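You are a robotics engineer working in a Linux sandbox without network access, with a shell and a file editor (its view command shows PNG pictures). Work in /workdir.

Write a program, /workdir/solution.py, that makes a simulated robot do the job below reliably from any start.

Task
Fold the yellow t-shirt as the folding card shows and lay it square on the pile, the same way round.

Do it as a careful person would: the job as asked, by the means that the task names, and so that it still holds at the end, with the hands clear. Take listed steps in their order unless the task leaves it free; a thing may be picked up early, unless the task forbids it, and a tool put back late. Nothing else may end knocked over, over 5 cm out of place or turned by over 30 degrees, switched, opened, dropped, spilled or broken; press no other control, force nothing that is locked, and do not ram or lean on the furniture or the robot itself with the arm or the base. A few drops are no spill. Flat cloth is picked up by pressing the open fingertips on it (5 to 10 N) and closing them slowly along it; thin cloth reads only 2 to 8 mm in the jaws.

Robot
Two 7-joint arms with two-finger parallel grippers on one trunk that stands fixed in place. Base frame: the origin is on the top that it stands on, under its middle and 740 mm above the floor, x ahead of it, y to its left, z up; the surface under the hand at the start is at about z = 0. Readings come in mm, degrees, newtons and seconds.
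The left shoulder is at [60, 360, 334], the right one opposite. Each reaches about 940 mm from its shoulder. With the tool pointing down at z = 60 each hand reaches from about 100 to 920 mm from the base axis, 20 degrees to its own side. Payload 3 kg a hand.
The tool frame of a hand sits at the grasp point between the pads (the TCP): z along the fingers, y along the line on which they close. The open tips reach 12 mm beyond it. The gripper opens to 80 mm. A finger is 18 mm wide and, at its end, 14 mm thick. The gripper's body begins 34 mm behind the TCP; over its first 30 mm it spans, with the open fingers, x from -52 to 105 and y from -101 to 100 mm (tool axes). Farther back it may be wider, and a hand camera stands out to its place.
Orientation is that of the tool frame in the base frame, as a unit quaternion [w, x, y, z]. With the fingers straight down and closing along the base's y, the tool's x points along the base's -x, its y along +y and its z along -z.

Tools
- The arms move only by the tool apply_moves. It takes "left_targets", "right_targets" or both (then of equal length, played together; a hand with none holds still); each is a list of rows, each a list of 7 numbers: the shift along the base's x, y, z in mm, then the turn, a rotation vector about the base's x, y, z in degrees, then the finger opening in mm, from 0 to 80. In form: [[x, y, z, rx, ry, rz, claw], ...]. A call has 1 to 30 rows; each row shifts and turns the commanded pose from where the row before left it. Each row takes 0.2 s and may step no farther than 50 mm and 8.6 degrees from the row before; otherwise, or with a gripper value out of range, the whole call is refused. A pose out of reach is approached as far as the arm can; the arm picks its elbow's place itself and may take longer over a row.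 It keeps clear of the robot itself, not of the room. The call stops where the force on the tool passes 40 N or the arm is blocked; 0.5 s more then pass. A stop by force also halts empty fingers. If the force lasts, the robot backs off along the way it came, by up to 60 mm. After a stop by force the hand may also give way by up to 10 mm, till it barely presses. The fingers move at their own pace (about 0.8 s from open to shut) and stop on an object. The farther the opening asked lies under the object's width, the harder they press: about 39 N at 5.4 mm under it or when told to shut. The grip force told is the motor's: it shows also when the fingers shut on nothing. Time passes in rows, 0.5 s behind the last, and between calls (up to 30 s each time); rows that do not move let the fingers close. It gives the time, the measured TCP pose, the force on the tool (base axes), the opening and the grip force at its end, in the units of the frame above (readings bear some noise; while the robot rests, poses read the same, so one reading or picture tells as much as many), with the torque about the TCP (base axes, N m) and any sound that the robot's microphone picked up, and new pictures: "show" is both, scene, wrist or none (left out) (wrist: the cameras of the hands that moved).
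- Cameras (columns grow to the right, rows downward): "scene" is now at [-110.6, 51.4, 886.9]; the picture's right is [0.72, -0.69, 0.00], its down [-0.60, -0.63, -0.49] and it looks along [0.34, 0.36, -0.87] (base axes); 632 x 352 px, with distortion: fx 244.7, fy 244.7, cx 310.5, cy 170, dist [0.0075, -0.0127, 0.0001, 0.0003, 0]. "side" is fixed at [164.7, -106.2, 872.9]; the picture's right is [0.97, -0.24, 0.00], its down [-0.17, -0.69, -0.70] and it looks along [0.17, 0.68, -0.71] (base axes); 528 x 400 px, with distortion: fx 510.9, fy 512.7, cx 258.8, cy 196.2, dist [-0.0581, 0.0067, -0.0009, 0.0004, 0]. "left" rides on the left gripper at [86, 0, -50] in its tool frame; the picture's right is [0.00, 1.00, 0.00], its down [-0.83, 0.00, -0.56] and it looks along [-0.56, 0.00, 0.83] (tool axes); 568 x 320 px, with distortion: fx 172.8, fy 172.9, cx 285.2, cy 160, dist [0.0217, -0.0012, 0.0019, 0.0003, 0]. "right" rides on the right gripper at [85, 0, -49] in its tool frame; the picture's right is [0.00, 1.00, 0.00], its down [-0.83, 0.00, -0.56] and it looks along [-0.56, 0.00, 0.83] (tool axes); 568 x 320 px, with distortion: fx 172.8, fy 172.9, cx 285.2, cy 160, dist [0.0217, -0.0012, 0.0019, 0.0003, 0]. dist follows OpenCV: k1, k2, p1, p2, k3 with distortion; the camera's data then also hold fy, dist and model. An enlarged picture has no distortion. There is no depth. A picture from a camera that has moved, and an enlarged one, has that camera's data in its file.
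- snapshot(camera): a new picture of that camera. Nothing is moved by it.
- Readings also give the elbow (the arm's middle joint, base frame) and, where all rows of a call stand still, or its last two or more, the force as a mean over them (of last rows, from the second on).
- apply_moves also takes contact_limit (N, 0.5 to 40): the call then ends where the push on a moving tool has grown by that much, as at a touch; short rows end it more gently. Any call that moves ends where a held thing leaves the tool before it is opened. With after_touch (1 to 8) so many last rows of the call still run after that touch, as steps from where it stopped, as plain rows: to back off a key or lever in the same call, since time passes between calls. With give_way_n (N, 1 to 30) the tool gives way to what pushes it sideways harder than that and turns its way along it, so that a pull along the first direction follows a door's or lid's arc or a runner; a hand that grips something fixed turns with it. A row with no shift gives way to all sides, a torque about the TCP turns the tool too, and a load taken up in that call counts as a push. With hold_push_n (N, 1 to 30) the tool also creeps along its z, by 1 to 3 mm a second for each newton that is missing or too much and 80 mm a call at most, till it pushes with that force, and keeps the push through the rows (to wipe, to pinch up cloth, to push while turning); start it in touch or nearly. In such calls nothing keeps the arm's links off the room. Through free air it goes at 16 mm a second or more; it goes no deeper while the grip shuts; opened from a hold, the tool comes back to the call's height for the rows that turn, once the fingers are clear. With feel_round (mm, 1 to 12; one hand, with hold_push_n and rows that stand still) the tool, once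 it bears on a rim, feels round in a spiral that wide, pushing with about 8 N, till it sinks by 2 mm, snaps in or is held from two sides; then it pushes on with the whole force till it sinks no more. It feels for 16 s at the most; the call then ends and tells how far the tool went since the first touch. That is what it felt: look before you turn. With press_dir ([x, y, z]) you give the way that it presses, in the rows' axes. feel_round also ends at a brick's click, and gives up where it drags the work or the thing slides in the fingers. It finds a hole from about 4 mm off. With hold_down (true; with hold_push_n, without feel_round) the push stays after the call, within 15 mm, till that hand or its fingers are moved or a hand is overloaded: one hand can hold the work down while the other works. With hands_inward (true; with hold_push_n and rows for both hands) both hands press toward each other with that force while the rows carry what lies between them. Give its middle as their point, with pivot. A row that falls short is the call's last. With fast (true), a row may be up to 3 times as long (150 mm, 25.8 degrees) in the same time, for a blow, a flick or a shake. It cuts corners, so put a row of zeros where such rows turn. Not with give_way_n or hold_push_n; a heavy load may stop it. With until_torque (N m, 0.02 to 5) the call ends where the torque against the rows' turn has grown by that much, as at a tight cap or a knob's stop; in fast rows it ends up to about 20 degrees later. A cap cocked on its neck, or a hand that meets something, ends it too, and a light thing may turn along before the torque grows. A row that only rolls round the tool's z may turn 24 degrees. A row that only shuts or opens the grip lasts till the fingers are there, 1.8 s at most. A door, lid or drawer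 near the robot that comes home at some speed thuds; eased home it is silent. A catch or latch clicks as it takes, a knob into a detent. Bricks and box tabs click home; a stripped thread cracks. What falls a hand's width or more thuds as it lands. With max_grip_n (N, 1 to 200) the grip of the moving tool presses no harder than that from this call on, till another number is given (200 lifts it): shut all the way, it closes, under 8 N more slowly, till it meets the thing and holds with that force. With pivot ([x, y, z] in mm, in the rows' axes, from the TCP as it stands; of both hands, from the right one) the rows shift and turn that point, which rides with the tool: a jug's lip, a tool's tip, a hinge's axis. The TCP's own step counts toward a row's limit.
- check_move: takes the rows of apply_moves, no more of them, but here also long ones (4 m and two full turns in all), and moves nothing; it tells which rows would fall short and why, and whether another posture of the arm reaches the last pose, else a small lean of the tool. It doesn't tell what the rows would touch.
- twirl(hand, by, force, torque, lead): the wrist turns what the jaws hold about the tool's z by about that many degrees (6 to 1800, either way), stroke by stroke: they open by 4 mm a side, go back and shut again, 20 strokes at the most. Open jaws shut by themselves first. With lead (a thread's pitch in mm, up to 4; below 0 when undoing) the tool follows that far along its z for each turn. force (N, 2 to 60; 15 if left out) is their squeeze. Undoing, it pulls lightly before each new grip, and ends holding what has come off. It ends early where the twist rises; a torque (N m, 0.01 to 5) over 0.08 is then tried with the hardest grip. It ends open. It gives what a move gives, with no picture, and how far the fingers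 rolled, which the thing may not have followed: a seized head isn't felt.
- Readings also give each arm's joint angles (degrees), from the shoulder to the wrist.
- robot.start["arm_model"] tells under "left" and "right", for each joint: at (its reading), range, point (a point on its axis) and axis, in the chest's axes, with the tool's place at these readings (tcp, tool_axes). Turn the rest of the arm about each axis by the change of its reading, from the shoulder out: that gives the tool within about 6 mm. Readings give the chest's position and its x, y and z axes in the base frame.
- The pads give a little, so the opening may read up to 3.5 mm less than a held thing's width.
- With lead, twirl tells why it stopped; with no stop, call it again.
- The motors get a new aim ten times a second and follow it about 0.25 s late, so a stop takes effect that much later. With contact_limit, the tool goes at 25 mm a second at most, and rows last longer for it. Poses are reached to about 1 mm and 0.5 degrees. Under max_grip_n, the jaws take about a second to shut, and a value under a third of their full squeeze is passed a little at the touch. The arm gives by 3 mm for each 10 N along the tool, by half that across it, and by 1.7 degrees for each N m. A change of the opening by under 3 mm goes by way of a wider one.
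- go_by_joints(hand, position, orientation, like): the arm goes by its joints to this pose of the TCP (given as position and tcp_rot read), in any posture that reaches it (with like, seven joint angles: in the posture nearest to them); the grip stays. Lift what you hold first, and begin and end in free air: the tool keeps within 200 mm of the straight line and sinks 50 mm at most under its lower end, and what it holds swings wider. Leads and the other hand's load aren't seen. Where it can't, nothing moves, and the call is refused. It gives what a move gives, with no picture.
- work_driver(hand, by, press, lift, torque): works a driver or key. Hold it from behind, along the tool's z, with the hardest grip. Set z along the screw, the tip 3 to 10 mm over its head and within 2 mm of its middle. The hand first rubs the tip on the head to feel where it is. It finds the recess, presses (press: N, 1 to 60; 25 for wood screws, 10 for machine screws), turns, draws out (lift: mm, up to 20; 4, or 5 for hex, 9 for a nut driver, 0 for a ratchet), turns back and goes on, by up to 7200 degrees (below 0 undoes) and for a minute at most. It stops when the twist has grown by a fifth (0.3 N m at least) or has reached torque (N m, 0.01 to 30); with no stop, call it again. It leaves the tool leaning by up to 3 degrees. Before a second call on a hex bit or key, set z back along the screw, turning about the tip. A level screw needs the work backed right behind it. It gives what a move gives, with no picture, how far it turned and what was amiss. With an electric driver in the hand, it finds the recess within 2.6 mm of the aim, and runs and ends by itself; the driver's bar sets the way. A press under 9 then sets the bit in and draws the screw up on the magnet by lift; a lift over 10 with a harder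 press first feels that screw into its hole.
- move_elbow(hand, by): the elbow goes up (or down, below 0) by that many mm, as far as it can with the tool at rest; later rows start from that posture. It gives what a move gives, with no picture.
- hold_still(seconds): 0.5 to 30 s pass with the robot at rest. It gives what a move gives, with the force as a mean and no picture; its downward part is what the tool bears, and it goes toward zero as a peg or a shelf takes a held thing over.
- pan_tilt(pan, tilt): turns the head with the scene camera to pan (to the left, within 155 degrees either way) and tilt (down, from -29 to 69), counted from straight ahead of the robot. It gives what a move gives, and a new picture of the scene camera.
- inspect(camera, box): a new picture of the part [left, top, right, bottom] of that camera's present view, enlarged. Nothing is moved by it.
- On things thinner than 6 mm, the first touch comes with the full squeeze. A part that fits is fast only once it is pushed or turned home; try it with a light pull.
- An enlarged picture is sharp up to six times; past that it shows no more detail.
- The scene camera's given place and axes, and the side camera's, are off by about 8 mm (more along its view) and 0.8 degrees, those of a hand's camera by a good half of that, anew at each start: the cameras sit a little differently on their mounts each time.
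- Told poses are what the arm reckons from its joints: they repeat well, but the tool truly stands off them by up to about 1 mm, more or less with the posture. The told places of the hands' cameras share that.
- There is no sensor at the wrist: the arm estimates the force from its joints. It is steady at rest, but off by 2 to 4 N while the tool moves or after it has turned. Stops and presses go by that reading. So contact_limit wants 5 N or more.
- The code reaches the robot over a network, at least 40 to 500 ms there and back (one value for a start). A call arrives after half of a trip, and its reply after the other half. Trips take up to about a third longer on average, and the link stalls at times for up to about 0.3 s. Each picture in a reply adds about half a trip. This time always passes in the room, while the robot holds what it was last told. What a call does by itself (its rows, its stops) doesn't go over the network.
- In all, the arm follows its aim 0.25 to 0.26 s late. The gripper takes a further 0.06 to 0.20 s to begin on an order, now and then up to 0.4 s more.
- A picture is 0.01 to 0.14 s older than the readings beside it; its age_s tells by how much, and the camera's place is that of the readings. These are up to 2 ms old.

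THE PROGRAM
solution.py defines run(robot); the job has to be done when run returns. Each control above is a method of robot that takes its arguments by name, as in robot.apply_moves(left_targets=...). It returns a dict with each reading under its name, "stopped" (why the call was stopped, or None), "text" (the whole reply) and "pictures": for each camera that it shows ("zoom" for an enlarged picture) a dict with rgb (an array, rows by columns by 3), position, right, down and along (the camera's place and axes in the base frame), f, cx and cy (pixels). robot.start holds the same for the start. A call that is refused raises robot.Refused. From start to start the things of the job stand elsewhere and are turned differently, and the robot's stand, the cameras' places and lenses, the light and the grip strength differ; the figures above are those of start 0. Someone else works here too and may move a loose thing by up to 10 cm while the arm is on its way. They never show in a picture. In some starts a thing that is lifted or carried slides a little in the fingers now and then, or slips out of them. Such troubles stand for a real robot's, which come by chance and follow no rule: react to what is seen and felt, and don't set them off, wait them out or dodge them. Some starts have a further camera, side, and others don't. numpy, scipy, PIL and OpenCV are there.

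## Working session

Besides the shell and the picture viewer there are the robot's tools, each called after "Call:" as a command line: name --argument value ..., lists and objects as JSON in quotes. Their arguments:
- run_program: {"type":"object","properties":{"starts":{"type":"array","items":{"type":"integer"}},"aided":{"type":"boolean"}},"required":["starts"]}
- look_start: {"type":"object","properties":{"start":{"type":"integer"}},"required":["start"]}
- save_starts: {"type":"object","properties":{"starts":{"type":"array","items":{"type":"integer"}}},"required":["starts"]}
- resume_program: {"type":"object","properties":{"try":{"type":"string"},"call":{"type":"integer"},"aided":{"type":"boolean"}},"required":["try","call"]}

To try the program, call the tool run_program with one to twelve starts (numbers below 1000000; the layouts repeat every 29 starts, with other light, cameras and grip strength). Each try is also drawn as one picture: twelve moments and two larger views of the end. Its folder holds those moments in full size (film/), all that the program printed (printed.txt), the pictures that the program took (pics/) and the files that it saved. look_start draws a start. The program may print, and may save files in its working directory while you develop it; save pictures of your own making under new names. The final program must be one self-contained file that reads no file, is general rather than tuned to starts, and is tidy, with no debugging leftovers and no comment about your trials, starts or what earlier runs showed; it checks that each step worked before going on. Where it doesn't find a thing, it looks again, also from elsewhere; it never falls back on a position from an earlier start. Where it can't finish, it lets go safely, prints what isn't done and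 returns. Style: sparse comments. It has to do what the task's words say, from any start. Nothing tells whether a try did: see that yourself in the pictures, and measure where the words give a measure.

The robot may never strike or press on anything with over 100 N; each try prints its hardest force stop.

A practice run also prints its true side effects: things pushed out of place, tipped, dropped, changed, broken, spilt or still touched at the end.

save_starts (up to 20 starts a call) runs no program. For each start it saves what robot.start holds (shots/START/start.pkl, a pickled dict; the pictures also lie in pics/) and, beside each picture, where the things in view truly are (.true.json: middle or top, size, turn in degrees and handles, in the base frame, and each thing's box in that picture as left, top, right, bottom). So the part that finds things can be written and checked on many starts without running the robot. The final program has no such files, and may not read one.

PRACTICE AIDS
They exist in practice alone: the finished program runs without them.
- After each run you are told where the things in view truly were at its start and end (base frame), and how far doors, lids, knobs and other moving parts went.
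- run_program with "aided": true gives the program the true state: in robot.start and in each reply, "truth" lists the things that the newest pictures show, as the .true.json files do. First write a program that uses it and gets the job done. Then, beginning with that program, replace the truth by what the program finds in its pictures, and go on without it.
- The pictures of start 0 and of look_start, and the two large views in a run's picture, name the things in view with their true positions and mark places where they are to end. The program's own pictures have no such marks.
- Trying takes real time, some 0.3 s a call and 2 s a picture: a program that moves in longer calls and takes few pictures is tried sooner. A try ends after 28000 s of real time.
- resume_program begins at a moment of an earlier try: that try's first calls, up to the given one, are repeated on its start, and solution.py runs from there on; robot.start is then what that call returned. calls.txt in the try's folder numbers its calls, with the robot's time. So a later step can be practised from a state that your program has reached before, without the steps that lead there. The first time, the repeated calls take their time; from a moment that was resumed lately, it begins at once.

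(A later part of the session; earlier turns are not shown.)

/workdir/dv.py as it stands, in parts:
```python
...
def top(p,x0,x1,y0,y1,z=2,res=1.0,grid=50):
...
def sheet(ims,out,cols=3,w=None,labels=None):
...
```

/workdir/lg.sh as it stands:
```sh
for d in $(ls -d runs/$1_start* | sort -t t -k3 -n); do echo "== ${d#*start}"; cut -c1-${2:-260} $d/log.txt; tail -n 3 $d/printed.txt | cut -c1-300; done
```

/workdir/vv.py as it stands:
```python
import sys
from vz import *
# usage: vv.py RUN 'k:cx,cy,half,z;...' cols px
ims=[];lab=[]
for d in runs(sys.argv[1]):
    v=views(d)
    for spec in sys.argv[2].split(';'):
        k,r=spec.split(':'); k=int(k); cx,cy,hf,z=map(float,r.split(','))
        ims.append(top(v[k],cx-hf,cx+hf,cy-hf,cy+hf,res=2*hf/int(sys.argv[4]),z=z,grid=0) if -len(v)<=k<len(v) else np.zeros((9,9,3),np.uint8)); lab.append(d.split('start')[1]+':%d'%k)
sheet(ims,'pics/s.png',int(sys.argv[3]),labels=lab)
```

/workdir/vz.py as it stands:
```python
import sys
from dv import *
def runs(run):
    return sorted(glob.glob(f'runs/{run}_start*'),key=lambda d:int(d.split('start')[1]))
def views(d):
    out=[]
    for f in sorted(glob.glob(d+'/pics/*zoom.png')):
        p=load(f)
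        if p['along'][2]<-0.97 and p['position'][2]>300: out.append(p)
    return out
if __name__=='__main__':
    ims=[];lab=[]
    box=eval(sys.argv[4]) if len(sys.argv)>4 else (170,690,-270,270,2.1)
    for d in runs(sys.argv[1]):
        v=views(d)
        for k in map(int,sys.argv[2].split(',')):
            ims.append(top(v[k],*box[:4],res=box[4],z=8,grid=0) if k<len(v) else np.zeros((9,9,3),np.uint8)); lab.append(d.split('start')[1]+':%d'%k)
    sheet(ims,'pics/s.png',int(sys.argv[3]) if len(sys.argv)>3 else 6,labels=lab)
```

Call:
run_program --starts '[12,41,70,99,128,157,186,215,244,273,302,331]' --aided true

```text
start 12: the program ran to its end; ended at 186 s after 111 calls; force stops 0; side effects: pressed on wally- with the arm or base; picture: runs/017_start12/film.png
truly, at the start (base frame, mm): yellow t-shirt middle [436.0, 0.0, 2.0], its own corners (two of the hem, then the upper outer ends) [[193.0, 150.0, 2.0], [217.0, -182.0, 2.0], [568.0, -243.0, 3.0], [533.0, 260.0, 3.0]], the middle of its top edge [639.0, 15.0, 2.0], 100% lying open; folding card middle [642.0, 457.0, 107.0], turned -88.0 degrees; leaflet middle [689.0, -500.0, 133.0], turned -90.0 degrees; small wire guard middle [350.0, -410.0, 77.0], turned -90.0 degrees; folded red t-shirt middle [342.0, 416.0, 31.0], turned -102.0 degrees; black thumb nut middle [436.0, -496.0, 70.0], turned -90.0 degrees; spinner nut middle [350.0, -410.0, 61.0], turned -90.0 degrees; folded blue t-shirt middle [351.0, 415.0, 10.0], turned -105.0 degrees; cracked propeller middle [350.0, -410.0, 40.0], turned -70.0 degrees; exhaust fan middle [350.0, -410.0, 37.0], turned -90.0 degrees; black thumb nut middle [264.0, -324.0, 70.0], turned -90.0 degrees
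truly, at the end (base frame, mm): yellow t-shirt middle [375.0, 294.0, 28.0], its own corners (two of the hem, then the upper outer ends) [[502.0, 315.0, 23.0], [443.0, 223.0, 15.0], [393.0, 92.0, 11.0], [339.0, 492.0, 43.0]], the middle of its top edge [461.0, 311.0, 54.0], 44% lying open; small wire guard middle [350.0, -410.0, 77.0], turned -90.0 degrees; spinner nut middle [350.0, -410.0, 61.0], turned -90.0 degrees; black thumb nut middle [436.0, -496.0, 70.0], turned -90.0 degrees; black thumb nut middle [264.0, -324.0, 70.0], turned -90.0 degrees; cracked propeller middle [350.0, -410.0, 40.0], turned -70.0 degrees; exhaust fan middle [350.0, -410.0, 37.0], turned -90.0 degrees; folded red t-shirt middle [341.0, 419.0, 31.0], turned -100.0 degrees; folding card middle [646.0, 463.0, 107.0], turned -86.0 degrees; folded blue t-shirt middle [351.0, 415.0, 10.0], turned -105.0 degrees; leaflet middle [689.0, -500.0, 133.0], turned -90.0 degrees

start 41: the program ran to its end; ended at 200 s after 116 calls; force stops 2, the hardest at 40 N; side effects: none; picture: runs/017_start41/film.png
truly, at the start (base frame, mm): yellow t-shirt middle [436.0, 0.0, 2.0], its own corners (two of the hem, then the upper outer ends) [[193.0, 150.0, 2.0], [217.0, -182.0, 2.0], [568.0, -243.0, 3.0], [533.0, 260.0, 3.0]], the middle of its top edge [639.0, 15.0, 2.0], 100% lying open; leaflet middle [689.0, -500.0, 133.0], turned -90.0 degrees; folding card middle [642.0, 457.0, 107.0], turned -88.0 degrees; black thumb nut middle [436.0, -496.0, 70.0], turned -90.0 degrees; small wire guard middle [350.0, -410.0, 77.0], turned -90.0 degrees; folded red t-shirt middle [342.0, 416.0, 31.0], turned -102.0 degrees; cracked propeller middle [350.0, -410.0, 40.0], turned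 -70.0 degrees; exhaust fan middle [350.0, -410.0, 37.0], turned -90.0 degrees; folded blue t-shirt middle [351.0, 415.0, 10.0], turned -105.0 degrees; black thumb nut middle [264.0, -324.0, 70.0], turned -90.0 degrees
truly, at the end (base frame, mm): yellow t-shirt middle [336.0, 339.0, 33.0], its own corners (two of the hem, then the upper outer ends) [[436.0, 346.0, 48.0], [459.0, 213.0, 2.0], [325.0, 200.0, 23.0], [273.0, 349.0, 45.0]], the middle of its top edge [200.0, 322.0, 2.0], 51% lying open; small wire guard middle [350.0, -410.0, 77.0], turned -90.0 degrees; black thumb nut middle [436.0, -496.0, 70.0], turned -90.0 degrees; black thumb nut middle [264.0, -324.0, 70.0], turned -90.0 degrees; cracked propeller middle [350.0, -410.0, 40.0], turned -70.0 degrees; exhaust fan middle [350.0, -410.0, 37.0], turned -90.0 degrees; folded red t-shirt middle [342.0, 416.0, 31.0], turned -102.0 degrees; folding card middle [648.0, 466.0, 107.0], turned -87.0 degrees; folded blue t-shirt middle [351.0, 415.0, 10.0], turned -105.0 degrees; leaflet middle [689.0, -500.0, 133.0], turned -90.0 degrees

start 70: the program ran to its end; ended at 226 s after 117 calls; force stops 0; side effects: none; picture: runs/017_start70/film.png
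truly, at the start (base frame, mm): yellow t-shirt middle [436.0, 1.0, 2.0], its own corners (two of the hem, then the upper outer ends) [[193.0, 150.0, 2.0], [217.0, -182.0, 2.0], [568.0, -243.0, 3.0], [533.0, 260.0, 3.0]], the middle of its top edge [639.0, 15.0, 2.0], 100% lying open; folding card middle [642.0, 457.0, 107.0], turned -88.0 degrees; small wire guard middle [350.0, -410.0, 77.0], turned -90.0 degrees; leaflet middle [689.0, -500.0, 133.0], turned -90.0 degrees; black thumb nut middle [436.0, -496.0, 70.0], turned -90.0 degrees; cracked propeller middle [350.0, -410.0, 40.0], turned -70.0 degrees; exhaust fan middle [350.0, -410.0, 37.0], turned -90.0 degrees; black thumb nut middle [264.0, -324.0, 70.0], turned -90.0 degrees; folded red t-shirt middle [341.0, 416.0, 31.0], turned -102.0 degrees; folded blue t-shirt middle [351.0, 415.0, 10.0], turned -105.0 degrees
truly, at the end (base frame, mm): yellow t-shirt middle [345.0, 337.0, 34.0], its own corners (two of the hem, then the upper outer ends) [[488.0, 259.0, 12.0], [382.0, 156.0, 7.0], [366.0, 301.0, 19.0], [287.0, 496.0, 52.0]], the middle of its top edge [404.0, 365.0, 56.0], 39% lying open; small wire guard middle [350.0, -410.0, 77.0], turned -90.0 degrees; black thumb nut middle [436.0, -496.0, 70.0], turned -90.0 degrees; black thumb nut middle [264.0, -324.0, 70.0], turned -90.0 degrees; cracked propeller middle [350.0, -410.0, 40.0], turned -70.0 degrees; exhaust fan middle [350.0, -410.0, 37.0], turned -90.0 degrees; folded red t-shirt middle [341.0, 416.0, 31.0], turned -102.0 degrees; folding card middle [642.0, 457.0, 107.0], turned -88.0 degrees; folded blue t-shirt middle [351.0, 415.0, 10.0], turned -105.0 degrees; leaflet middle [689.0, -500.0, 133.0], turned -90.0 degrees

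start 99: the program ran to its end; ended at 196 s after 111 calls; force stops 0; side effects: none; picture: runs/017_start99/film.png
truly, at the start (base frame, mm): yellow t-shirt middle [436.0, 0.0, 2.0], its own corners (two of the hem, then the upper outer ends) [[193.0, 150.0, 2.0], [217.0, -182.0, 2.0], [568.0, -243.0, 3.0], [533.0, 260.0, 3.0]], the middle of its top edge [639.0, 15.0, 2.0], 100% lying open; folding card middle [642.0, 457.0, 107.0], turned -88.0 degrees; leaflet middle [689.0, -500.0, 133.0], turned -90.0 degrees; small wire guard middle [350.0, -410.0, 77.0], turned -90.0 degrees; black thumb nut middle [436.0, -496.0, 70.0], turned -90.0 degrees; cracked propeller middle [350.0, -410.0, 40.0], turned -70.0 degrees; exhaust fan middle [350.0, -410.0, 37.0], turned -90.0 degrees; black thumb nut middle [264.0, -324.0, 70.0], turned -90.0 degrees; folded red t-shirt middle [342.0, 416.0, 31.0], turned -102.0 degrees; folded blue t-shirt middle [351.0, 415.0, 10.0], turned -105.0 degrees
truly, at the end (base frame, mm): yellow t-shirt middle [368.0, 300.0, 28.0], its own corners (two of the hem, then the upper outer ends) [[567.0, 270.0, 2.0], [408.0, 155.0, 22.0], [347.0, 178.0, 13.0], [310.0, 408.0, 49.0]], the middle of its top edge [446.0, 374.0, 50.0], 45% lying open; small wire guard middle [350.0, -410.0, 77.0], turned -90.0 degrees; black thumb nut middle [436.0, -496.0, 70.0], turned -90.0 degrees; black thumb nut middle [264.0, -324.0, 70.0], turned -90.0 degrees; cracked propeller middle [350.0, -410.0, 40.0], turned -70.0 degrees; exhaust fan middle [350.0, -410.0, 37.0], turned -90.0 degrees; folded red t-shirt middle [342.0, 416.0, 31.0], turned -102.0 degrees; folding card middle [642.0, 457.0, 107.0], turned -88.0 degrees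; folded blue t-shirt middle [351.0, 415.0, 10.0], turned -105.0 degrees; leaflet middle [689.0, -500.0, 133.0], turned -90.0 degrees

start 128: the program ran to its end; ended at 263 s after 136 calls; force stops 0; side effects: none; picture: runs/017_start128/film.png
truly, at the start (base frame, mm): yellow t-shirt middle [436.0, 0.0, 2.0], its own corners (two of the hem, then the upper outer ends) [[193.0, 150.0, 2.0], [217.0, -182.0, 2.0], [568.0, -243.0, 3.0], [533.0, 260.0, 3.0]], the middle of its top edge [639.0, 15.0, 2.0], 100% lying open; leaflet middle [689.0, -500.0, 133.0], turned -90.0 degrees; folding card middle [642.0, 457.0, 107.0], turned -88.0 degrees; black thumb nut middle [436.0, -496.0, 70.0], turned -90.0 degrees; small wire guard middle [350.0, -410.0, 77.0], turned -90.0 degrees; spinner nut middle [350.0, -410.0, 61.0], turned -90.0 degrees; cracked propeller middle [350.0, -410.0, 40.0], turned -70.0 degrees; exhaust fan middle [350.0, -410.0, 37.0], turned -90.0 degrees; folded red t-shirt middle [342.0, 416.0, 31.0], turned -102.0 degrees; folded blue t-shirt middle [351.0, 415.0, 10.0], turned -105.0 degrees; black thumb nut middle [264.0, -324.0, 70.0], turned -90.0 degrees
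truly, at the end (base frame, mm): yellow t-shirt middle [463.0, 53.0, 8.0], its own corners (two of the hem, then the upper outer ends) [[671.0, 96.0, 16.0], [679.0, -13.0, 14.0], [360.0, 98.0, 15.0], [406.0, 206.0, 5.0]], the middle of its top edge [278.0, 29.0, 2.0], 55% lying open; small wire guard middle [350.0, -410.0, 77.0], turned -90.0 degrees; spinner nut middle [350.0, -410.0, 61.0], turned -90.0 degrees; black thumb nut middle [436.0, -496.0, 70.0], turned -90.0 degrees; black thumb nut middle [264.0, -324.0, 70.0], turned -90.0 degrees; cracked propeller middle [350.0, -410.0, 40.0], turned -70.0 degrees; exhaust fan middle [350.0, -410.0, 37.0], turned -90.0 degrees; folded red t-shirt middle [342.0, 416.0, 31.0], turned -102.0 degrees; folding card middle [642.0, 457.0, 107.0], turned -88.0 degrees; folded blue t-shirt middle [351.0, 415.0, 10.0], turned -105.0 degrees; leaflet middle [689.0, -500.0, 133.0], turned -90.0 degrees

start 157: the program ran to its end; ended at 207 s after 123 calls; force stops 0; side effects: pressed on wallx+ with the arm or base; picture: runs/017_start157/film.png
truly, at the start (base frame, mm): yellow t-shirt middle [436.0, 0.0, 2.0], its own corners (two of the hem, then the upper outer ends) [[193.0, 150.0, 2.0], [217.0, -182.0, 2.0], [568.0, -243.0, 3.0], [533.0, 260.0, 3.0]], the middle of its top edge [639.0, 15.0, 2.0], 100% lying open; leaflet middle [689.0, -500.0, 133.0], turned -90.0 degrees; folding card middle [642.0, 457.0, 107.0], turned -88.0 degrees; folded red t-shirt middle [342.0, 416.0, 31.0], turned -102.0 degrees; folded blue t-shirt middle [351.0, 415.0, 10.0], turned -105.0 degrees; small wire guard middle [350.0, -410.0, 77.0], turned -90.0 degrees; cracked propeller middle [350.0, -410.0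, 40.0], turned -70.0 degrees; exhaust fan middle [350.0, -410.0, 37.0], turned -90.0 degrees; black thumb nut middle [264.0, -324.0, 70.0], turned -90.0 degrees
truly, at the end (base frame, mm): yellow t-shirt middle [358.0, 53.0, 12.0], its own corners (two of the hem, then the upper outer ends) [[550.0, 97.0, 16.0], [565.0, -58.0, 15.0], [336.0, 67.0, 31.0], [262.0, 219.0, 6.0]], the middle of its top edge [253.0, 30.0, 28.0], 54% lying open; small wire guard middle [350.0, -410.0, 77.0], turned -90.0 degrees; black thumb nut middle [436.0, -496.0, 70.0], turned -90.0 degrees; black thumb nut middle [264.0, -324.0, 70.0], turned -90.0 degrees; cracked propeller middle [350.0, -410.0, 40.0], turned -70.0 degrees; exhaust fan middle [350.0, -410.0, 37.0], turned -90.0 degrees; folded red t-shirt middle [342.0, 416.0, 31.0], turned -102.0 degrees; folding card middle [642.0, 457.0, 107.0], turned -88.0 degrees; folded blue t-shirt middle [351.0, 415.0, 10.0], turned -105.0 degrees; leaflet middle [689.0, -500.0, 133.0], turned -90.0 degrees

start 186: the program ran to its end; ended at 270 s after 155 calls; force stops 0; side effects: none; picture: runs/017_start186/film.png
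truly, at the start (base frame, mm): yellow t-shirt middle [436.0, 0.0, 2.0], its own corners (two of the hem, then the upper outer ends) [[193.0, 150.0, 2.0], [217.0, -182.0, 2.0], [568.0, -243.0, 3.0], [533.0, 260.0, 3.0]], the middle of its top edge [639.0, 15.0, 2.0], 100% lying open; folding card middle [642.0, 457.0, 107.0], turned -88.0 degrees; small wire guard middle [350.0, -410.0, 77.0], turned -90.0 degrees; black thumb nut middle [264.0, -324.0, 70.0], turned -90.0 degrees; cracked propeller middle [350.0, -410.0, 40.0], turned -70.0 degrees; black thumb nut middle [436.0, -496.0, 70.0], turned -90.0 degrees; exhaust fan middle [350.0, -410.0, 37.0], turned -90.0 degrees; folded red t-shirt middle [342.0, 416.0, 31.0], turned -102.0 degrees; folded blue t-shirt middle [351.0, 415.0, 10.0], turned -105.0 degrees; leaflet middle [689.0, -500.0, 133.0], turned -90.0 degrees
truly, at the end (base frame, mm): yellow t-shirt middle [356.0, 349.0, 38.0], its own corners (two of the hem, then the upper outer ends) [[453.0, 364.0, 7.0], [459.0, 263.0, 6.0], [323.0, 156.0, 11.0], [315.0, 374.0, 56.0]], the middle of its top edge [213.0, 346.0, 60.0], 46% lying open; small wire guard middle [350.0, -410.0, 77.0], turned -90.0 degrees; black thumb nut middle [436.0, -496.0, 70.0], turned -90.0 degrees; black thumb nut middle [264.0, -324.0, 70.0], turned -90.0 degrees; cracked propeller middle [350.0, -410.0, 40.0], turned -70.0 degrees; exhaust fan middle [350.0, -410.0, 37.0], turned -90.0 degrees; folded red t-shirt middle [341.0, 419.0, 31.0], turned -102.0 degrees; folding card middle [642.0, 457.0, 107.0], turned -88.0 degrees; folded blue t-shirt middle [351.0, 415.0, 10.0], turned -105.0 degrees; leaflet middle [689.0, -500.0, 133.0], turned -90.0 degrees

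start 215: the program ran to its end; ended at 228 s after 131 calls; force stops 0; side effects: none; picture: runs/017_start215/film.png
truly, at the start (base frame, mm): yellow t-shirt middle [436.0, 1.0, 2.0], its own corners (two of the hem, then the upper outer ends) [[193.0, 150.0, 2.0], [217.0, -182.0, 2.0], [568.0, -243.0, 3.0], [533.0, 260.0, 3.0]], the middle of its top edge [639.0, 15.0, 2.0], 100% lying open; folding card middle [642.0, 457.0, 107.0], turned -88.0 degrees; small wire guard middle [350.0, -410.0, 77.0], turned -90.0 degrees; black thumb nut middle [436.0, -496.0, 70.0], turned -90.0 degrees; leaflet middle [689.0, -500.0, 133.0], turned -90.0 degrees; cracked propeller middle [350.0, -410.0, 40.0], turned -70.0 degrees; exhaust fan middle [350.0, -410.0, 37.0], turned -90.0 degrees; black thumb nut middle [264.0, -324.0, 70.0], turned -90.0 degrees; folded red t-shirt middle [341.0, 416.0, 31.0], turned -102.0 degrees; folded blue t-shirt middle [351.0, 415.0, 10.0], turned -105.0 degrees
truly, at the end (base frame, mm): yellow t-shirt middle [351.0, 398.0, 51.0], its own corners (two of the hem, then the upper outer ends) [[474.0, 357.0, 54.0], [361.0, 277.0, 22.0], [237.0, 383.0, 56.0], [368.0, 374.0, 55.0]], the middle of its top edge [356.0, 509.0, 77.0], 36% lying open; small wire guard middle [350.0, -410.0, 77.0], turned -90.0 degrees; black thumb nut middle [436.0, -496.0, 70.0], turned -90.0 degrees; black thumb nut middle [264.0, -324.0, 70.0], turned -90.0 degrees; cracked propeller middle [350.0, -410.0, 40.0], turned -70.0 degrees; exhaust fan middle [350.0, -410.0, 37.0], turned -90.0 degrees; folded red t-shirt middle [341.0, 416.0, 31.0], turned -102.0 degrees; folding card middle [642.0, 457.0, 107.0], turned -88.0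 degrees; folded blue t-shirt middle [351.0, 415.0, 10.0], turned -105.0 degrees; leaflet middle [689.0, -500.0, 133.0], turned -90.0 degrees

start 244: the program ran to its end; ended at 255 s after 144 calls; force stops 0; side effects: none; picture: runs/017_start244/film.png
truly, at the start (base frame, mm): yellow t-shirt middle [436.0, 0.0, 2.0], its own corners (two of the hem, then the upper outer ends) [[193.0, 150.0, 2.0], [217.0, -182.0, 2.0], [568.0, -243.0, 3.0], [533.0, 260.0, 3.0]], the middle of its top edge [639.0, 15.0, 2.0], 100% lying open; folding card middle [642.0, 457.0, 107.0], turned -88.0 degrees; small wire guard middle [350.0, -410.0, 77.0], turned -90.0 degrees; spinner nut middle [350.0, -410.0, 61.0], turned -90.0 degrees; black thumb nut middle [264.0, -324.0, 70.0], turned -90.0 degrees; folded red t-shirt middle [342.0, 416.0, 31.0], turned -102.0 degrees; cracked propeller middle [350.0, -410.0, 40.0], turned -70.0 degrees; exhaust fan middle [350.0, -410.0, 37.0], turned -90.0 degrees; black thumb nut middle [436.0, -496.0, 70.0], turned -90.0 degrees; folded blue t-shirt middle [351.0, 415.0, 10.0], turned -105.0 degrees; leaflet middle [689.0, -500.0, 133.0], turned -90.0 degrees
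truly, at the end (base frame, mm): yellow t-shirt middle [355.0, 393.0, 44.0], its own corners (two of the hem, then the upper outer ends) [[415.0, 428.0, 52.0], [415.0, 301.0, 41.0], [429.0, 330.0, 60.0], [415.0, 544.0, 1.0]], the middle of its top edge [387.0, 354.0, 48.0], 34% lying open; small wire guard middle [350.0, -410.0, 77.0], turned -90.0 degrees; spinner nut middle [350.0, -410.0, 61.0], turned -90.0 degrees; black thumb nut middle [436.0, -496.0, 70.0], turned -90.0 degrees; black thumb nut middle [264.0, -324.0, 70.0], turned -90.0 degrees; cracked propeller middle [350.0, -410.0, 40.0], turned -70.0 degrees; exhaust fan middle [350.0, -410.0, 37.0], turned -90.0 degrees; folded red t-shirt middle [343.0, 423.0, 31.0], turned -102.0 degrees; folding card middle [642.0, 457.0, 107.0], turned -88.0 degrees; folded blue t-shirt middle [351.0, 416.0, 10.0], turned -105.0 degrees; leaflet middle [689.0, -500.0, 133.0], turned -90.0 degrees

start 273: the program ran to its end; ended at 251 s after 127 calls; force stops 0; side effects: none; picture: runs/017_start273/film.png
truly, at the start (base frame, mm): yellow t-shirt middle [436.0, 0.0, 2.0], its own corners (two of the hem, then the upper outer ends) [[193.0, 150.0, 2.0], [217.0, -182.0, 2.0], [568.0, -243.0, 3.0], [533.0, 260.0, 3.0]], the middle of its top edge [639.0, 15.0, 2.0], 100% lying open; small wire guard middle [350.0, -410.0, 77.0], turned -90.0 degrees; folding card middle [642.0, 457.0, 107.0], turned -88.0 degrees; black thumb nut middle [436.0, -496.0, 70.0], turned -90.0 degrees; leaflet middle [689.0, -500.0, 133.0], turned -90.0 degrees; cracked propeller middle [350.0, -410.0, 40.0], turned -70.0 degrees; exhaust fan middle [350.0, -410.0, 37.0], turned -90.0 degrees; black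 thumb nut middle [264.0, -324.0, 70.0], turned -90.0 degrees; folded red t-shirt middle [342.0, 416.0, 31.0], turned -102.0 degrees; folded blue t-shirt middle [351.0, 415.0, 10.0], turned -105.0 degrees
truly, at the end (base frame, mm): yellow t-shirt middle [335.0, 365.0, 42.0], its own corners (two of the hem, then the upper outer ends) [[377.0, 419.0, 49.0], [370.0, 273.0, 5.0], [360.0, 159.0, 5.0], [435.0, 432.0, 43.0]], the middle of its top edge [387.0, 343.0, 43.0], 38% lying open; small wire guard middle [350.0, -410.0, 77.0], turned -90.0 degrees; black thumb nut middle [436.0, -496.0, 70.0], turned -90.0 degrees; black thumb nut middle [264.0, -324.0, 70.0], turned -90.0 degrees; cracked propeller middle [350.0, -410.0, 40.0], turned -70.0 degrees; exhaust fan middle [350.0, -410.0, 37.0], turned -90.0 degrees; folded red t-shirt middle [342.0, 420.0, 31.0], turned -103.0 degrees; folding card middle [642.0, 457.0, 107.0], turned -88.0 degrees; folded blue t-shirt middle [351.0, 416.0, 10.0], turned -105.0 degrees; leaflet middle [689.0, -500.0, 133.0], turned -90.0 degrees

start 302: the program ran to its end; ended at 254 s after 126 calls; force stops 0; side effects: none; picture: runs/017_start302/film.png
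truly, at the start (base frame, mm): yellow t-shirt middle [436.0, 0.0, 2.0], its own corners (two of the hem, then the upper outer ends) [[193.0, 150.0, 2.0], [217.0, -182.0, 2.0], [568.0, -243.0, 3.0], [533.0, 260.0, 3.0]], the middle of its top edge [639.0, 15.0, 2.0], 100% lying open; leaflet middle [689.0, -500.0, 133.0], turned -90.0 degrees; black thumb nut middle [436.0, -496.0, 70.0], turned -90.0 degrees; small wire guard middle [350.0, -410.0, 77.0], turned -90.0 degrees; folding card middle [642.0, 457.0, 107.0], turned -88.0 degrees; cracked propeller middle [350.0, -410.0, 40.0], turned -70.0 degrees; exhaust fan middle [350.0, -410.0, 37.0], turned -90.0 degrees; black thumb nut middle [264.0, -324.0, 70.0], turned -90.0 degrees; folded red t-shirt middle [342.0, 416.0, 31.0], turned -102.0 degrees; folded blue t-shirt middle [351.0, 415.0, 10.0], turned -105.0 degrees; scrap tray middle [472.0, -650.0, 13.0], turned -90.0 degrees
truly, at the end (base frame, mm): yellow t-shirt middle [319.0, 325.0, 38.0], its own corners (two of the hem, then the upper outer ends) [[406.0, 296.0, 17.0], [336.0, 201.0, 4.0], [360.0, 161.0, 10.0], [359.0, 491.0, 80.0]], the middle of its top edge [411.0, 379.0, 44.0], 33% lying open; small wire guard middle [350.0, -410.0, 77.0], turned -90.0 degrees; black thumb nut middle [436.0, -496.0, 70.0], turned -90.0 degrees; black thumb nut middle [264.0, -324.0, 70.0], turned -90.0 degrees; cracked propeller middle [350.0, -410.0, 40.0], turned -70.0 degrees; exhaust fan middle [350.0, -410.0, 37.0], turned -90.0 degrees; folded red t-shirt middle [343.0, 420.0, 31.0], turned -104.0 degrees; folding card middle [642.0, 457.0, 107.0], turned -88.0 degrees; folded blue t-shirt middle [351.0, 415.0, 10.0], turned -105.0 degrees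; leaflet middle [689.0, -500.0, 133.0], turned -90.0 degrees

start 331: the program ran to its end; ended at 248 s after 124 calls; force stops 0; side effects: none; picture: runs/017_start331/film.png
truly, at the start (base frame, mm): yellow t-shirt middle [436.0, 0.0, 2.0], its own corners (two of the hem, then the upper outer ends) [[193.0, 150.0, 2.0], [217.0, -182.0, 2.0], [568.0, -243.0, 3.0], [533.0, 260.0, 3.0]], the middle of its top edge [639.0, 15.0, 2.0], 100% lying open; leaflet middle [689.0, -500.0, 133.0], turned -90.0 degrees; folding card middle [642.0, 457.0, 107.0], turned -88.0 degrees; black thumb nut middle [436.0, -496.0, 70.0], turned -90.0 degrees; small wire guard middle [350.0, -410.0, 77.0], turned -90.0 degrees; cracked propeller middle [350.0, -410.0, 40.0], turned -70.0 degrees; exhaust fan middle [350.0, -410.0, 37.0], turned -90.0 degrees; folded red t-shirt middle [342.0, 416.0, 31.0], turned -102.0 degrees; folded blue t-shirt middle [351.0, 415.0, 10.0], turned -105.0 degrees; black thumb nut middle [264.0, -324.0, 70.0], turned -90.0 degrees
truly, at the end (base frame, mm): yellow t-shirt middle [307.0, 309.0, 32.0], its own corners (two of the hem, then the upper outer ends) [[367.0, 320.0, 1.0], [301.0, 162.0, 10.0], [279.0, 116.0, 1.0], [381.0, 496.0, 42.0]], the middle of its top edge [382.0, 306.0, 19.0], 39% lying open; small wire guard middle [350.0, -410.0, 77.0], turned -90.0 degrees; black thumb nut middle [436.0, -496.0, 70.0], turned -90.0 degrees; black thumb nut middle [264.0, -324.0, 70.0], turned -90.0 degrees; cracked propeller middle [350.0, -410.0, 40.0], turned -70.0 degrees; exhaust fan middle [350.0, -410.0, 37.0], turned -90.0 degrees; folded red t-shirt middle [343.0, 421.0, 31.0], turned -103.0 degrees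; folding card middle [642.0, 457.0, 107.0], turned -88.0 degrees; folded blue t-shirt middle [352.0, 416.0, 10.0], turned -105.0 degrees; leaflet middle [689.0, -500.0, 133.0], turned -90.0 degrees
```

```bash
cd /workdir; ./lg.sh 017 150 2>/dev/null | grep -v "own_corners" | grep -v "pressed\|slid" | cut -c1-170 | head -230 | awk '/^==/{printf "\n%s ",$0;next} /shut/{gsub(/  shut |[\[\]()]/,""); printf "| %s ",$0;next} {printf "\n   %s",$0}' ; python3 vv.py 017 '0:510,40,270,4;5:510,40,270,12' 8 240
```

```text
(no output)
```

View /workdir/pics/s.png

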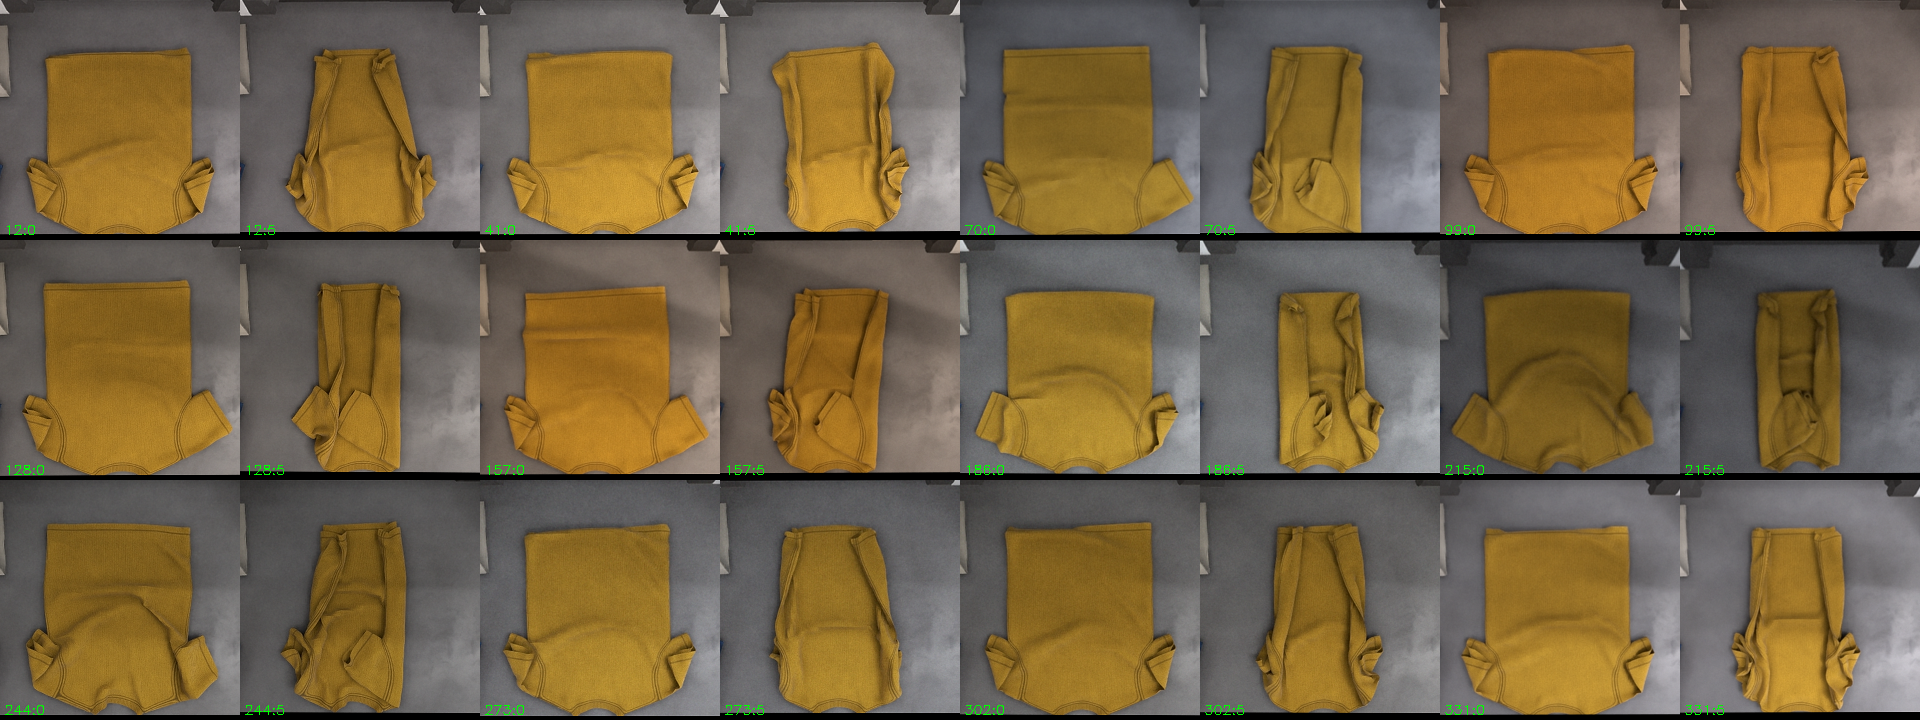

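```bash
cd /workdir; ls runs/017_start12 runs/017_start12/film; cut -c1-220 runs/017_start12/log.txt | head -30; cat runs/017_start12/calls.txt | head -20 | cut -c1-150; for d in runs/017_*; do echo $d; grep '!!' $d/log.txt | cut -c1-260|head -4; done
```

```text
runs/017_start12:
calls.txt
film
film.png
log.txt
pics
printed.txt
solution.py

runs/017_start12/film:
00_0s.png
01_15s.png
02_33s.png
03_46s.png
04_65s.png
05_78s.png
06_96s.png
07_109s.png
08_137s.png
09_155s.png
10_174s.png
11_186s.png
{'f': 'sh', 'lift': 150, 'push': 3}
  shut [(3.5, 44.2, 15.0), (4.0, 14.8, 14.5)]
   !! 23.9 ["left hand out of reach, approached as far as the arm can: row 5 (row 5: the arm would meet the robot's body; short by 3.0 mm and 1.0 degrees)"] [-0.1, 297.1, 649.0] [60.1, -336.0, 660.2]
   !! 24.9 ["left hand out of reach, approached as far as the arm can: row 2 (row 2: the arm would meet the robot's body; short by 28.0 mm and 0.0 degrees)"] [0.2, 297.7, 648.9] [24.1, -360.1, 658.9]
flipped 34.3 {'own_corners': [[653.0, 208.0, 1.0], [670.0, -105.0, 5.0], [363.0, -102.0, 19.0], [361.0, 190.0, 18.0]], 'neck': [258.0, 46.0, 2.0], 'top_z': 24.0}
  shut [(3.8, 7.8, 16.4)]
right sleeve 53.2 {'own_corners': [[653.0, 208.0, 2.0], [649.0, -112.0, 4.0], [365.0, -51.0, 45.0], [361.0, 190.0, 18.0]], 'neck': [257.0, 46.0, 2.0], 'top_z': 47.0}
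  shut [(3.2, 44.3, 15.3)]
right hem 68.1 {'own_corners': [[655.0, 213.0, 1.0], [640.0, 2.0, 22.0], [369.0, -117.0, 31.0], [361.0, 190.0, 18.0]], 'neck': [258.0, 44.0, 2.0], 'top_z': 38.0}
  shut [(3.2, 6.7, 16.7)]
left sleeve 87.4 {'own_corners': [[654.0, 221.0, 2.0], [639.0, 6.0, 22.0], [369.0, -117.0, 30.0], [369.0, 152.0, 48.0]], 'neck': [257.0, 41.0, 2.0], 'top_z': 48.0}
  shut [(3.5, 6.3, 14.8)]
left hem 102.4 {'own_corners': [[651.0, 97.0, 18.0], [639.0, 5.0, 22.0], [370.0, -118.0, 29.0], [364.0, 198.0, 39.0]], 'neck': [258.0, 41.0, 2.0], 'top_z': 41.0}
strip 109.4 {'own_corners': [[651.0, 97.0, 18.0], [639.0, 5.0, 22.0], [370.0, -118.0, 29.0], [364.0, 198.0, 39.0]], 'neck': [258.0, 41.0, 2.0], 'top_z': 41.0}
box 405 311 [464.  39.]
  shut [(3.0, 44.0, 14.9), (2.0, 44.3, 15.6)]
   !! 129.9 ['stopped in row 25 (right hand): the arm was blocked (hand on something outside); the commanded pose is now the measured one'] [373.1, 405.1, 415.0] [338.9, -256.0, 469.1]
folded: t=129.9 wall=425 p=[631.9, 118.2, 107.4] F=[0.6, -0.3, -1.1] gap=2.8 g=44.2 stop=stopped in row 25 (right hand): the arm was blocked (hand on something outside); the comma
folded: t=129.9 wall=425 p=[622.7, -35.9, 110.4] F=[5.6, 0.0, 1.8] gap=2.0 g=43.8 stop=stopped in row 25 (right hand): the arm was blocked (hand on something outside); the comma
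   !! 132.3 ['stopped in row 2 (left hand): the arm was blocked (hand on something outside); the commanded pose is now the measured one'] [373.1, 405.0, 415.9] [338.1, -256.0, 469.8]
halved 142.9 {'own_corners': [[650.0, 99.0, 15.0], [646.0, 10.0, 14.0], [539.0, -102.0, 17.0], [557.0, 213.0, 1.0]], 'neck': [684.0, 36.0, 14.0], 'top_z': 44.0}
box 203 310 [578.  54.]
  shut [(4.2, 0.4, 20.4)]
placed 163.6 {'own_corners': [[502.0, 315.0, 23.0], [443.0, 223.0, 15.0], [393.0, 92.0, 11.0], [339.0, 492.0, 43.0]], 'neck': [461.0, 311.0, 54.0], 'top_z': 80.0}
box 200 350 [388. 308.]
pressed: t=167.6 wall=552 p=[387.8, 307.5, 81.0] F=[-0.3, -0.8, 0.1] gap=80.0 g=0.0 stop=None
slid: t=169.4 wall=557 p=[407.5, 307.3, 76.1] F=[0.4, 0.0, 0.4] gap=80.0 g=0.0 stop=None
nudged 174.6 {'own_corners': [[502.0, 315.0, 23.0], [443.0, 223.0, 15.0], [393.0, 92.0, 11.0], [339.0, 492.0, 43.0]], 'neck': [461.0, 311.0, 54.0], 'top_z': 80.0}
box 200 350 [388. 308.]
pressed: t=178.6 wall=566 p=[388.3, 308.5, 80.2] F=[0.1, -0.1, 0.4] gap=80.0 g=0.0 stop=None
1 1.0 s apply_moves
2 2.5 s go_by_joints
3 4.3 s go_by_joints
4 7.6 s apply_moves
5 8.8 s apply_moves
6 10.3 s apply_moves
7 14.8 s apply_moves
8 20.8 s apply_moves
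9 22.4 s apply_moves
10 23.9 s apply_moves
11 24.9 s apply_moves
12 28.1 s go_by_joints
13 30.5 s go_by_joints
14 33.2 s go_by_joints
15 34.3 s apply_moves
16 34.4 s inspect
17 35.4 s apply_moves
18 37.9 s go_by_joints
19 41.0 s apply_moves
20 42.2 s apply_moves
runs/017_start12
   !! 23.9 ["left hand out of reach, approached as far as the arm can: row 5 (row 5: the arm would meet the robot's body; short by 3.0 mm and 1.0 degrees)"] [-0.1, 297.1, 649.0] [60.1, -336.0, 660.2]
   !! 24.9 ["left hand out of reach, approached as far as the arm can: row 2 (row 2: the arm would meet the robot's body; short by 28.0 mm and 0.0 degrees)"] [0.2, 297.7, 648.9] [24.1, -360.1, 658.9]
   !! 129.9 ['stopped in row 25 (right hand): the arm was blocked (hand on something outside); the commanded pose is now the measured one'] [373.1, 405.1, 415.0] [338.9, -256.0, 469.1]
   !! 132.3 ['stopped in row 2 (left hand): the arm was blocked (hand on something outside); the commanded pose is now the measured one'] [373.1, 405.0, 415.9] [338.1, -256.0, 469.8]
runs/017_start128
   !! 27.7 ['left hand out of reach, approached as far as the arm can: row 6 (row 6: joint 4 at its end (1 is at the shoulder); short by 17.0 mm and 8.0 degrees)'] [2.1, 299.0, 650.1] [51.1, -349.1, 660.2]
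   !! 29.0 ["left hand out of reach, approached as far as the arm can: row 2 (row 2: the arm would meet the robot's body; short by 28.0 mm and 0.0 degrees)"] [2.1, 299.0, 650.1] [29.0, -368.0, 659.1]
   !! 59.5 ['right hand out of reach, approached as far as the arm can: row 4 (row 4: the arm would meet the other arm; short by 6.0 mm and 0.0 degrees)'] [-25.0, 364.0, 649.0] [204.0, -176.0, 562.0]
   !! 76.8 ['right hand out of reach, approached as far as the arm can: row 3 (row 3: the arm is stretched; short by 18.0 mm and 0.0 degrees)'] [-25.0, 364.0, 649.0] [317.0, -160.9, 304.8]
runs/017_start157
   !! 23.7 ["left hand out of reach, approached as far as the arm can: row 5 (row 5: the arm would meet the robot's body; short by 3.0 mm and 1.0 degrees)"] [2.0, 298.8, 650.0] [61.1, -337.9, 659.9]
   !! 53.3 ['right hand out of reach, approached as far as the arm can: row 4 (row 4: the arm would meet the other arm; short by 13.0 mm and 0.0 degrees)'] [-24.9, 366.0, 649.1] [209.9, -173.1, 555.9]
   !! 130.8 ['stopped in row 12 (left hand): the arm was blocked (forearm on something outside); the commanded pose is now the measured one'] [116.1, 532.0, 606.0] [58.0, -324.0, 658.9]
   !! 135.8 ['stopped in row 3 (left hand): the arm was blocked (forearm on something outside); the commanded pose is now the measured one'] [102.9, 531.1, 609.2] [50.9, -329.9, 658.9]
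runs/017_start186
   !! 34.5 ['left hand out of reach, approached as far as the arm can: row 6 (row 6: joint 4 at its end (1 is at the shoulder); short by 17.0 mm and 8.0 degrees)'] [2.0, 306.0, 650.9] [53.1, -347.0, 660.0]
   !! 35.5 ["left hand out of reach, approached as far as the arm can: row 2 (row 2: the arm would meet the robot's body; short by 28.0 mm and 0.0 degrees)"] [1.8, 306.7, 650.9] [30.1, -367.1, 659.0]
runs/017_start215
   !! 32.1 ["left hand out of reach, approached as far as the arm can: row 5 (row 5: the arm would meet the robot's body; short by 3.0 mm and 1.0 degrees)"] [5.0, 307.9, 652.0] [58.9, -336.1, 660.0]
   !! 33.2 ["left hand out of reach, approached as far as the arm can: row 2 (row 2: the arm would meet the robot's body; short by 26.0 mm and 0.0 degrees)"] [0.9, 306.8, 651.1] [29.0, -362.1, 658.9]
runs/017_start244
   !! 32.1 ['left hand out of reach, approached as far as the arm can: row 6 (row 6: joint 4 at its end (1 is at the shoulder); short by 17.0 mm and 8.0 degrees)'] [2.1, 305.1, 651.0] [52.1, -347.0, 660.1]
   !! 33.1 ["left hand out of reach, approached as far as the arm can: row 2 (row 2: the arm would meet the robot's body; short by 28.0 mm and 0.0 degrees)"] [2.1, 305.1, 651.0] [28.8, -367.0, 659.2]
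runs/017_start273
   !! 25.4 ["left hand out of reach, approached as far as the arm can: row 5 (row 5: the arm would meet the robot's body; short by 3.0 mm and 1.0 degrees)"] [0.9, 299.0, 649.0] [61.1, -336.0, 660.0]
   !!refused left it found no way there; nothing moved
   !! 29.9 ['left hand out of reach, approached as far as the arm can: row 5 (row 5: joint 5, 6 at its end (1 is at the shoulder); short by 7.0 mm and 3.0 degrees)'] [21.0, 226.0, 629.2] [-3.0, -394.0, 653.1]
   !! 179.7 ["stopped in row 27 (left hand): the arm was blocked (arm near the robot's body); the commanded pose is now the measured one"] [134.9, 378.2, 651.0] [120.9, -287.9, 646.9]
runs/017_start302
   !! 26.8 ["left hand out of reach, approached as far as the arm can: row 5 (row 5: the arm would meet the robot's body; short by 3.0 mm and 1.0 degrees)"] [1.8, 301.0, 650.0] [59.9, -337.0, 660.0]
   !! 28.1 ["left hand out of reach, approached as far as the arm can: row 2 (row 2: the arm would meet the robot's body; short by 26.0 mm and 0.0 degrees)"] [-2.1, 301.0, 648.9] [24.9, -359.8, 659.1]
   !! 186.8 ['left hand out of reach, approached as far as the arm can: row 4 (row 4: joint 6, 7 at its end (1 is at the shoulder); short by 11.0 mm and 0.0 degrees)'] [-33.1, 226.9, 617.2] [-1.1, -407.0, 651.1]
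runs/017_start331
   !! 27.5 ["left hand out of reach, approached as far as the arm can: row 5 (row 5: the arm would meet the robot's body; short by 3.0 mm and 1.0 degrees)"] [3.1, 306.0, 651.0] [58.1, -336.9, 659.9]
   !! 28.6 ["left hand out of reach, approached as far as the arm can: row 2 (row 2: the arm would meet the robot's body; short by 26.0 mm and 0.0 degrees)"] [1.0, 305.0, 651.0] [26.9, -362.2, 659.0]
   !! 186.0 ['left hand out of reach, approached as far as the arm can: row 4 (row 4: joint 6, 7 at its end (1 is at the shoulder); short by 9.0 mm and 0.0 degrees)'] [-30.0, 228.9, 620.0] [4.0, -394.9, 654.1]
   !! 227.7 ["left hand out of reach, approached as far as the arm can: row 7 (row 7: the arm would meet the robot's body; short by 6.0 mm and 1.0 degrees)"] [-79.9, 112.0, 492.9] [-24.9, -364.0, 649.1]
runs/017_start41
   !! 26.0 ["left hand out of reach, approached as far as the arm can: row 5 (row 5: the arm would meet the robot's body; short by 3.0 mm and 1.0 degrees)"] [-0.1, 293.2, 647.9] [58.0, -337.1, 659.9]
   !! 97.1 ['stopped in row 11 (left hand): the force on the tool passed its limit at 40 N (the readings are from after the stop); the commanded pose is now the measured one'] [280.0, 309.9, 570.0] [-24.9, -367.0, 649.0]
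   !! 137.4 ['stopped in row 1 (left hand): the force on the tool passed its limit at 40 N (the readings are from after the stop); the commanded pose is now the measured one'] [286.0, 370.0, 569.9] [194.1, -219.1, 596.1]
runs/017_start70
   !! 28.4 ["left hand out of reach, approached as far as the arm can: row 5 (row 5: the arm would meet the robot's body; short by 3.0 mm and 1.0 degrees)"] [1.9, 296.0, 649.1] [60.9, -336.9, 659.9]
   !! 60.9 ['right hand out of reach, approached as far as the arm can: row 4 (row 4: the arm would meet the other arm; short by 4.0 mm and 0.0 degrees)'] [-23.9, 364.2, 650.2] [201.0, -176.0, 563.9]
   !!refused right it found no way there; nothing moved
   !! 62.1 ['right hand out of reach, approached as far as the arm can: row 1 (row 1: the arm would meet the other arm; short by 44.0 mm and 8.0 degrees)'] [-23.9, 364.2, 650.2] [201.0, -176.0, 563.9]
runs/017_start99
   !! 25.0 ["left hand out of reach, approached as far as the arm can: row 5 (row 5: the arm would meet the robot's body; short by 3.0 mm and 1.0 degrees)"] [3.1, 300.1, 650.1] [60.1, -337.9, 659.9]
```

```bash
cd /workdir; python3 - <<'E'
from vz import *
ims=[];lab=[]
for d,k in (('runs/014_start273',0),('runs/017_start12',0),('runs/017_start70',0),('runs/017_start215',0)):
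    v=views(d); ims.append(top(v[k],200,500,-280,330,res=.65,z=6,grid=0)); lab.append(d)
sheet(ims,'pics/s.png',2,labels=lab)
E
```

```text
(no output)
```

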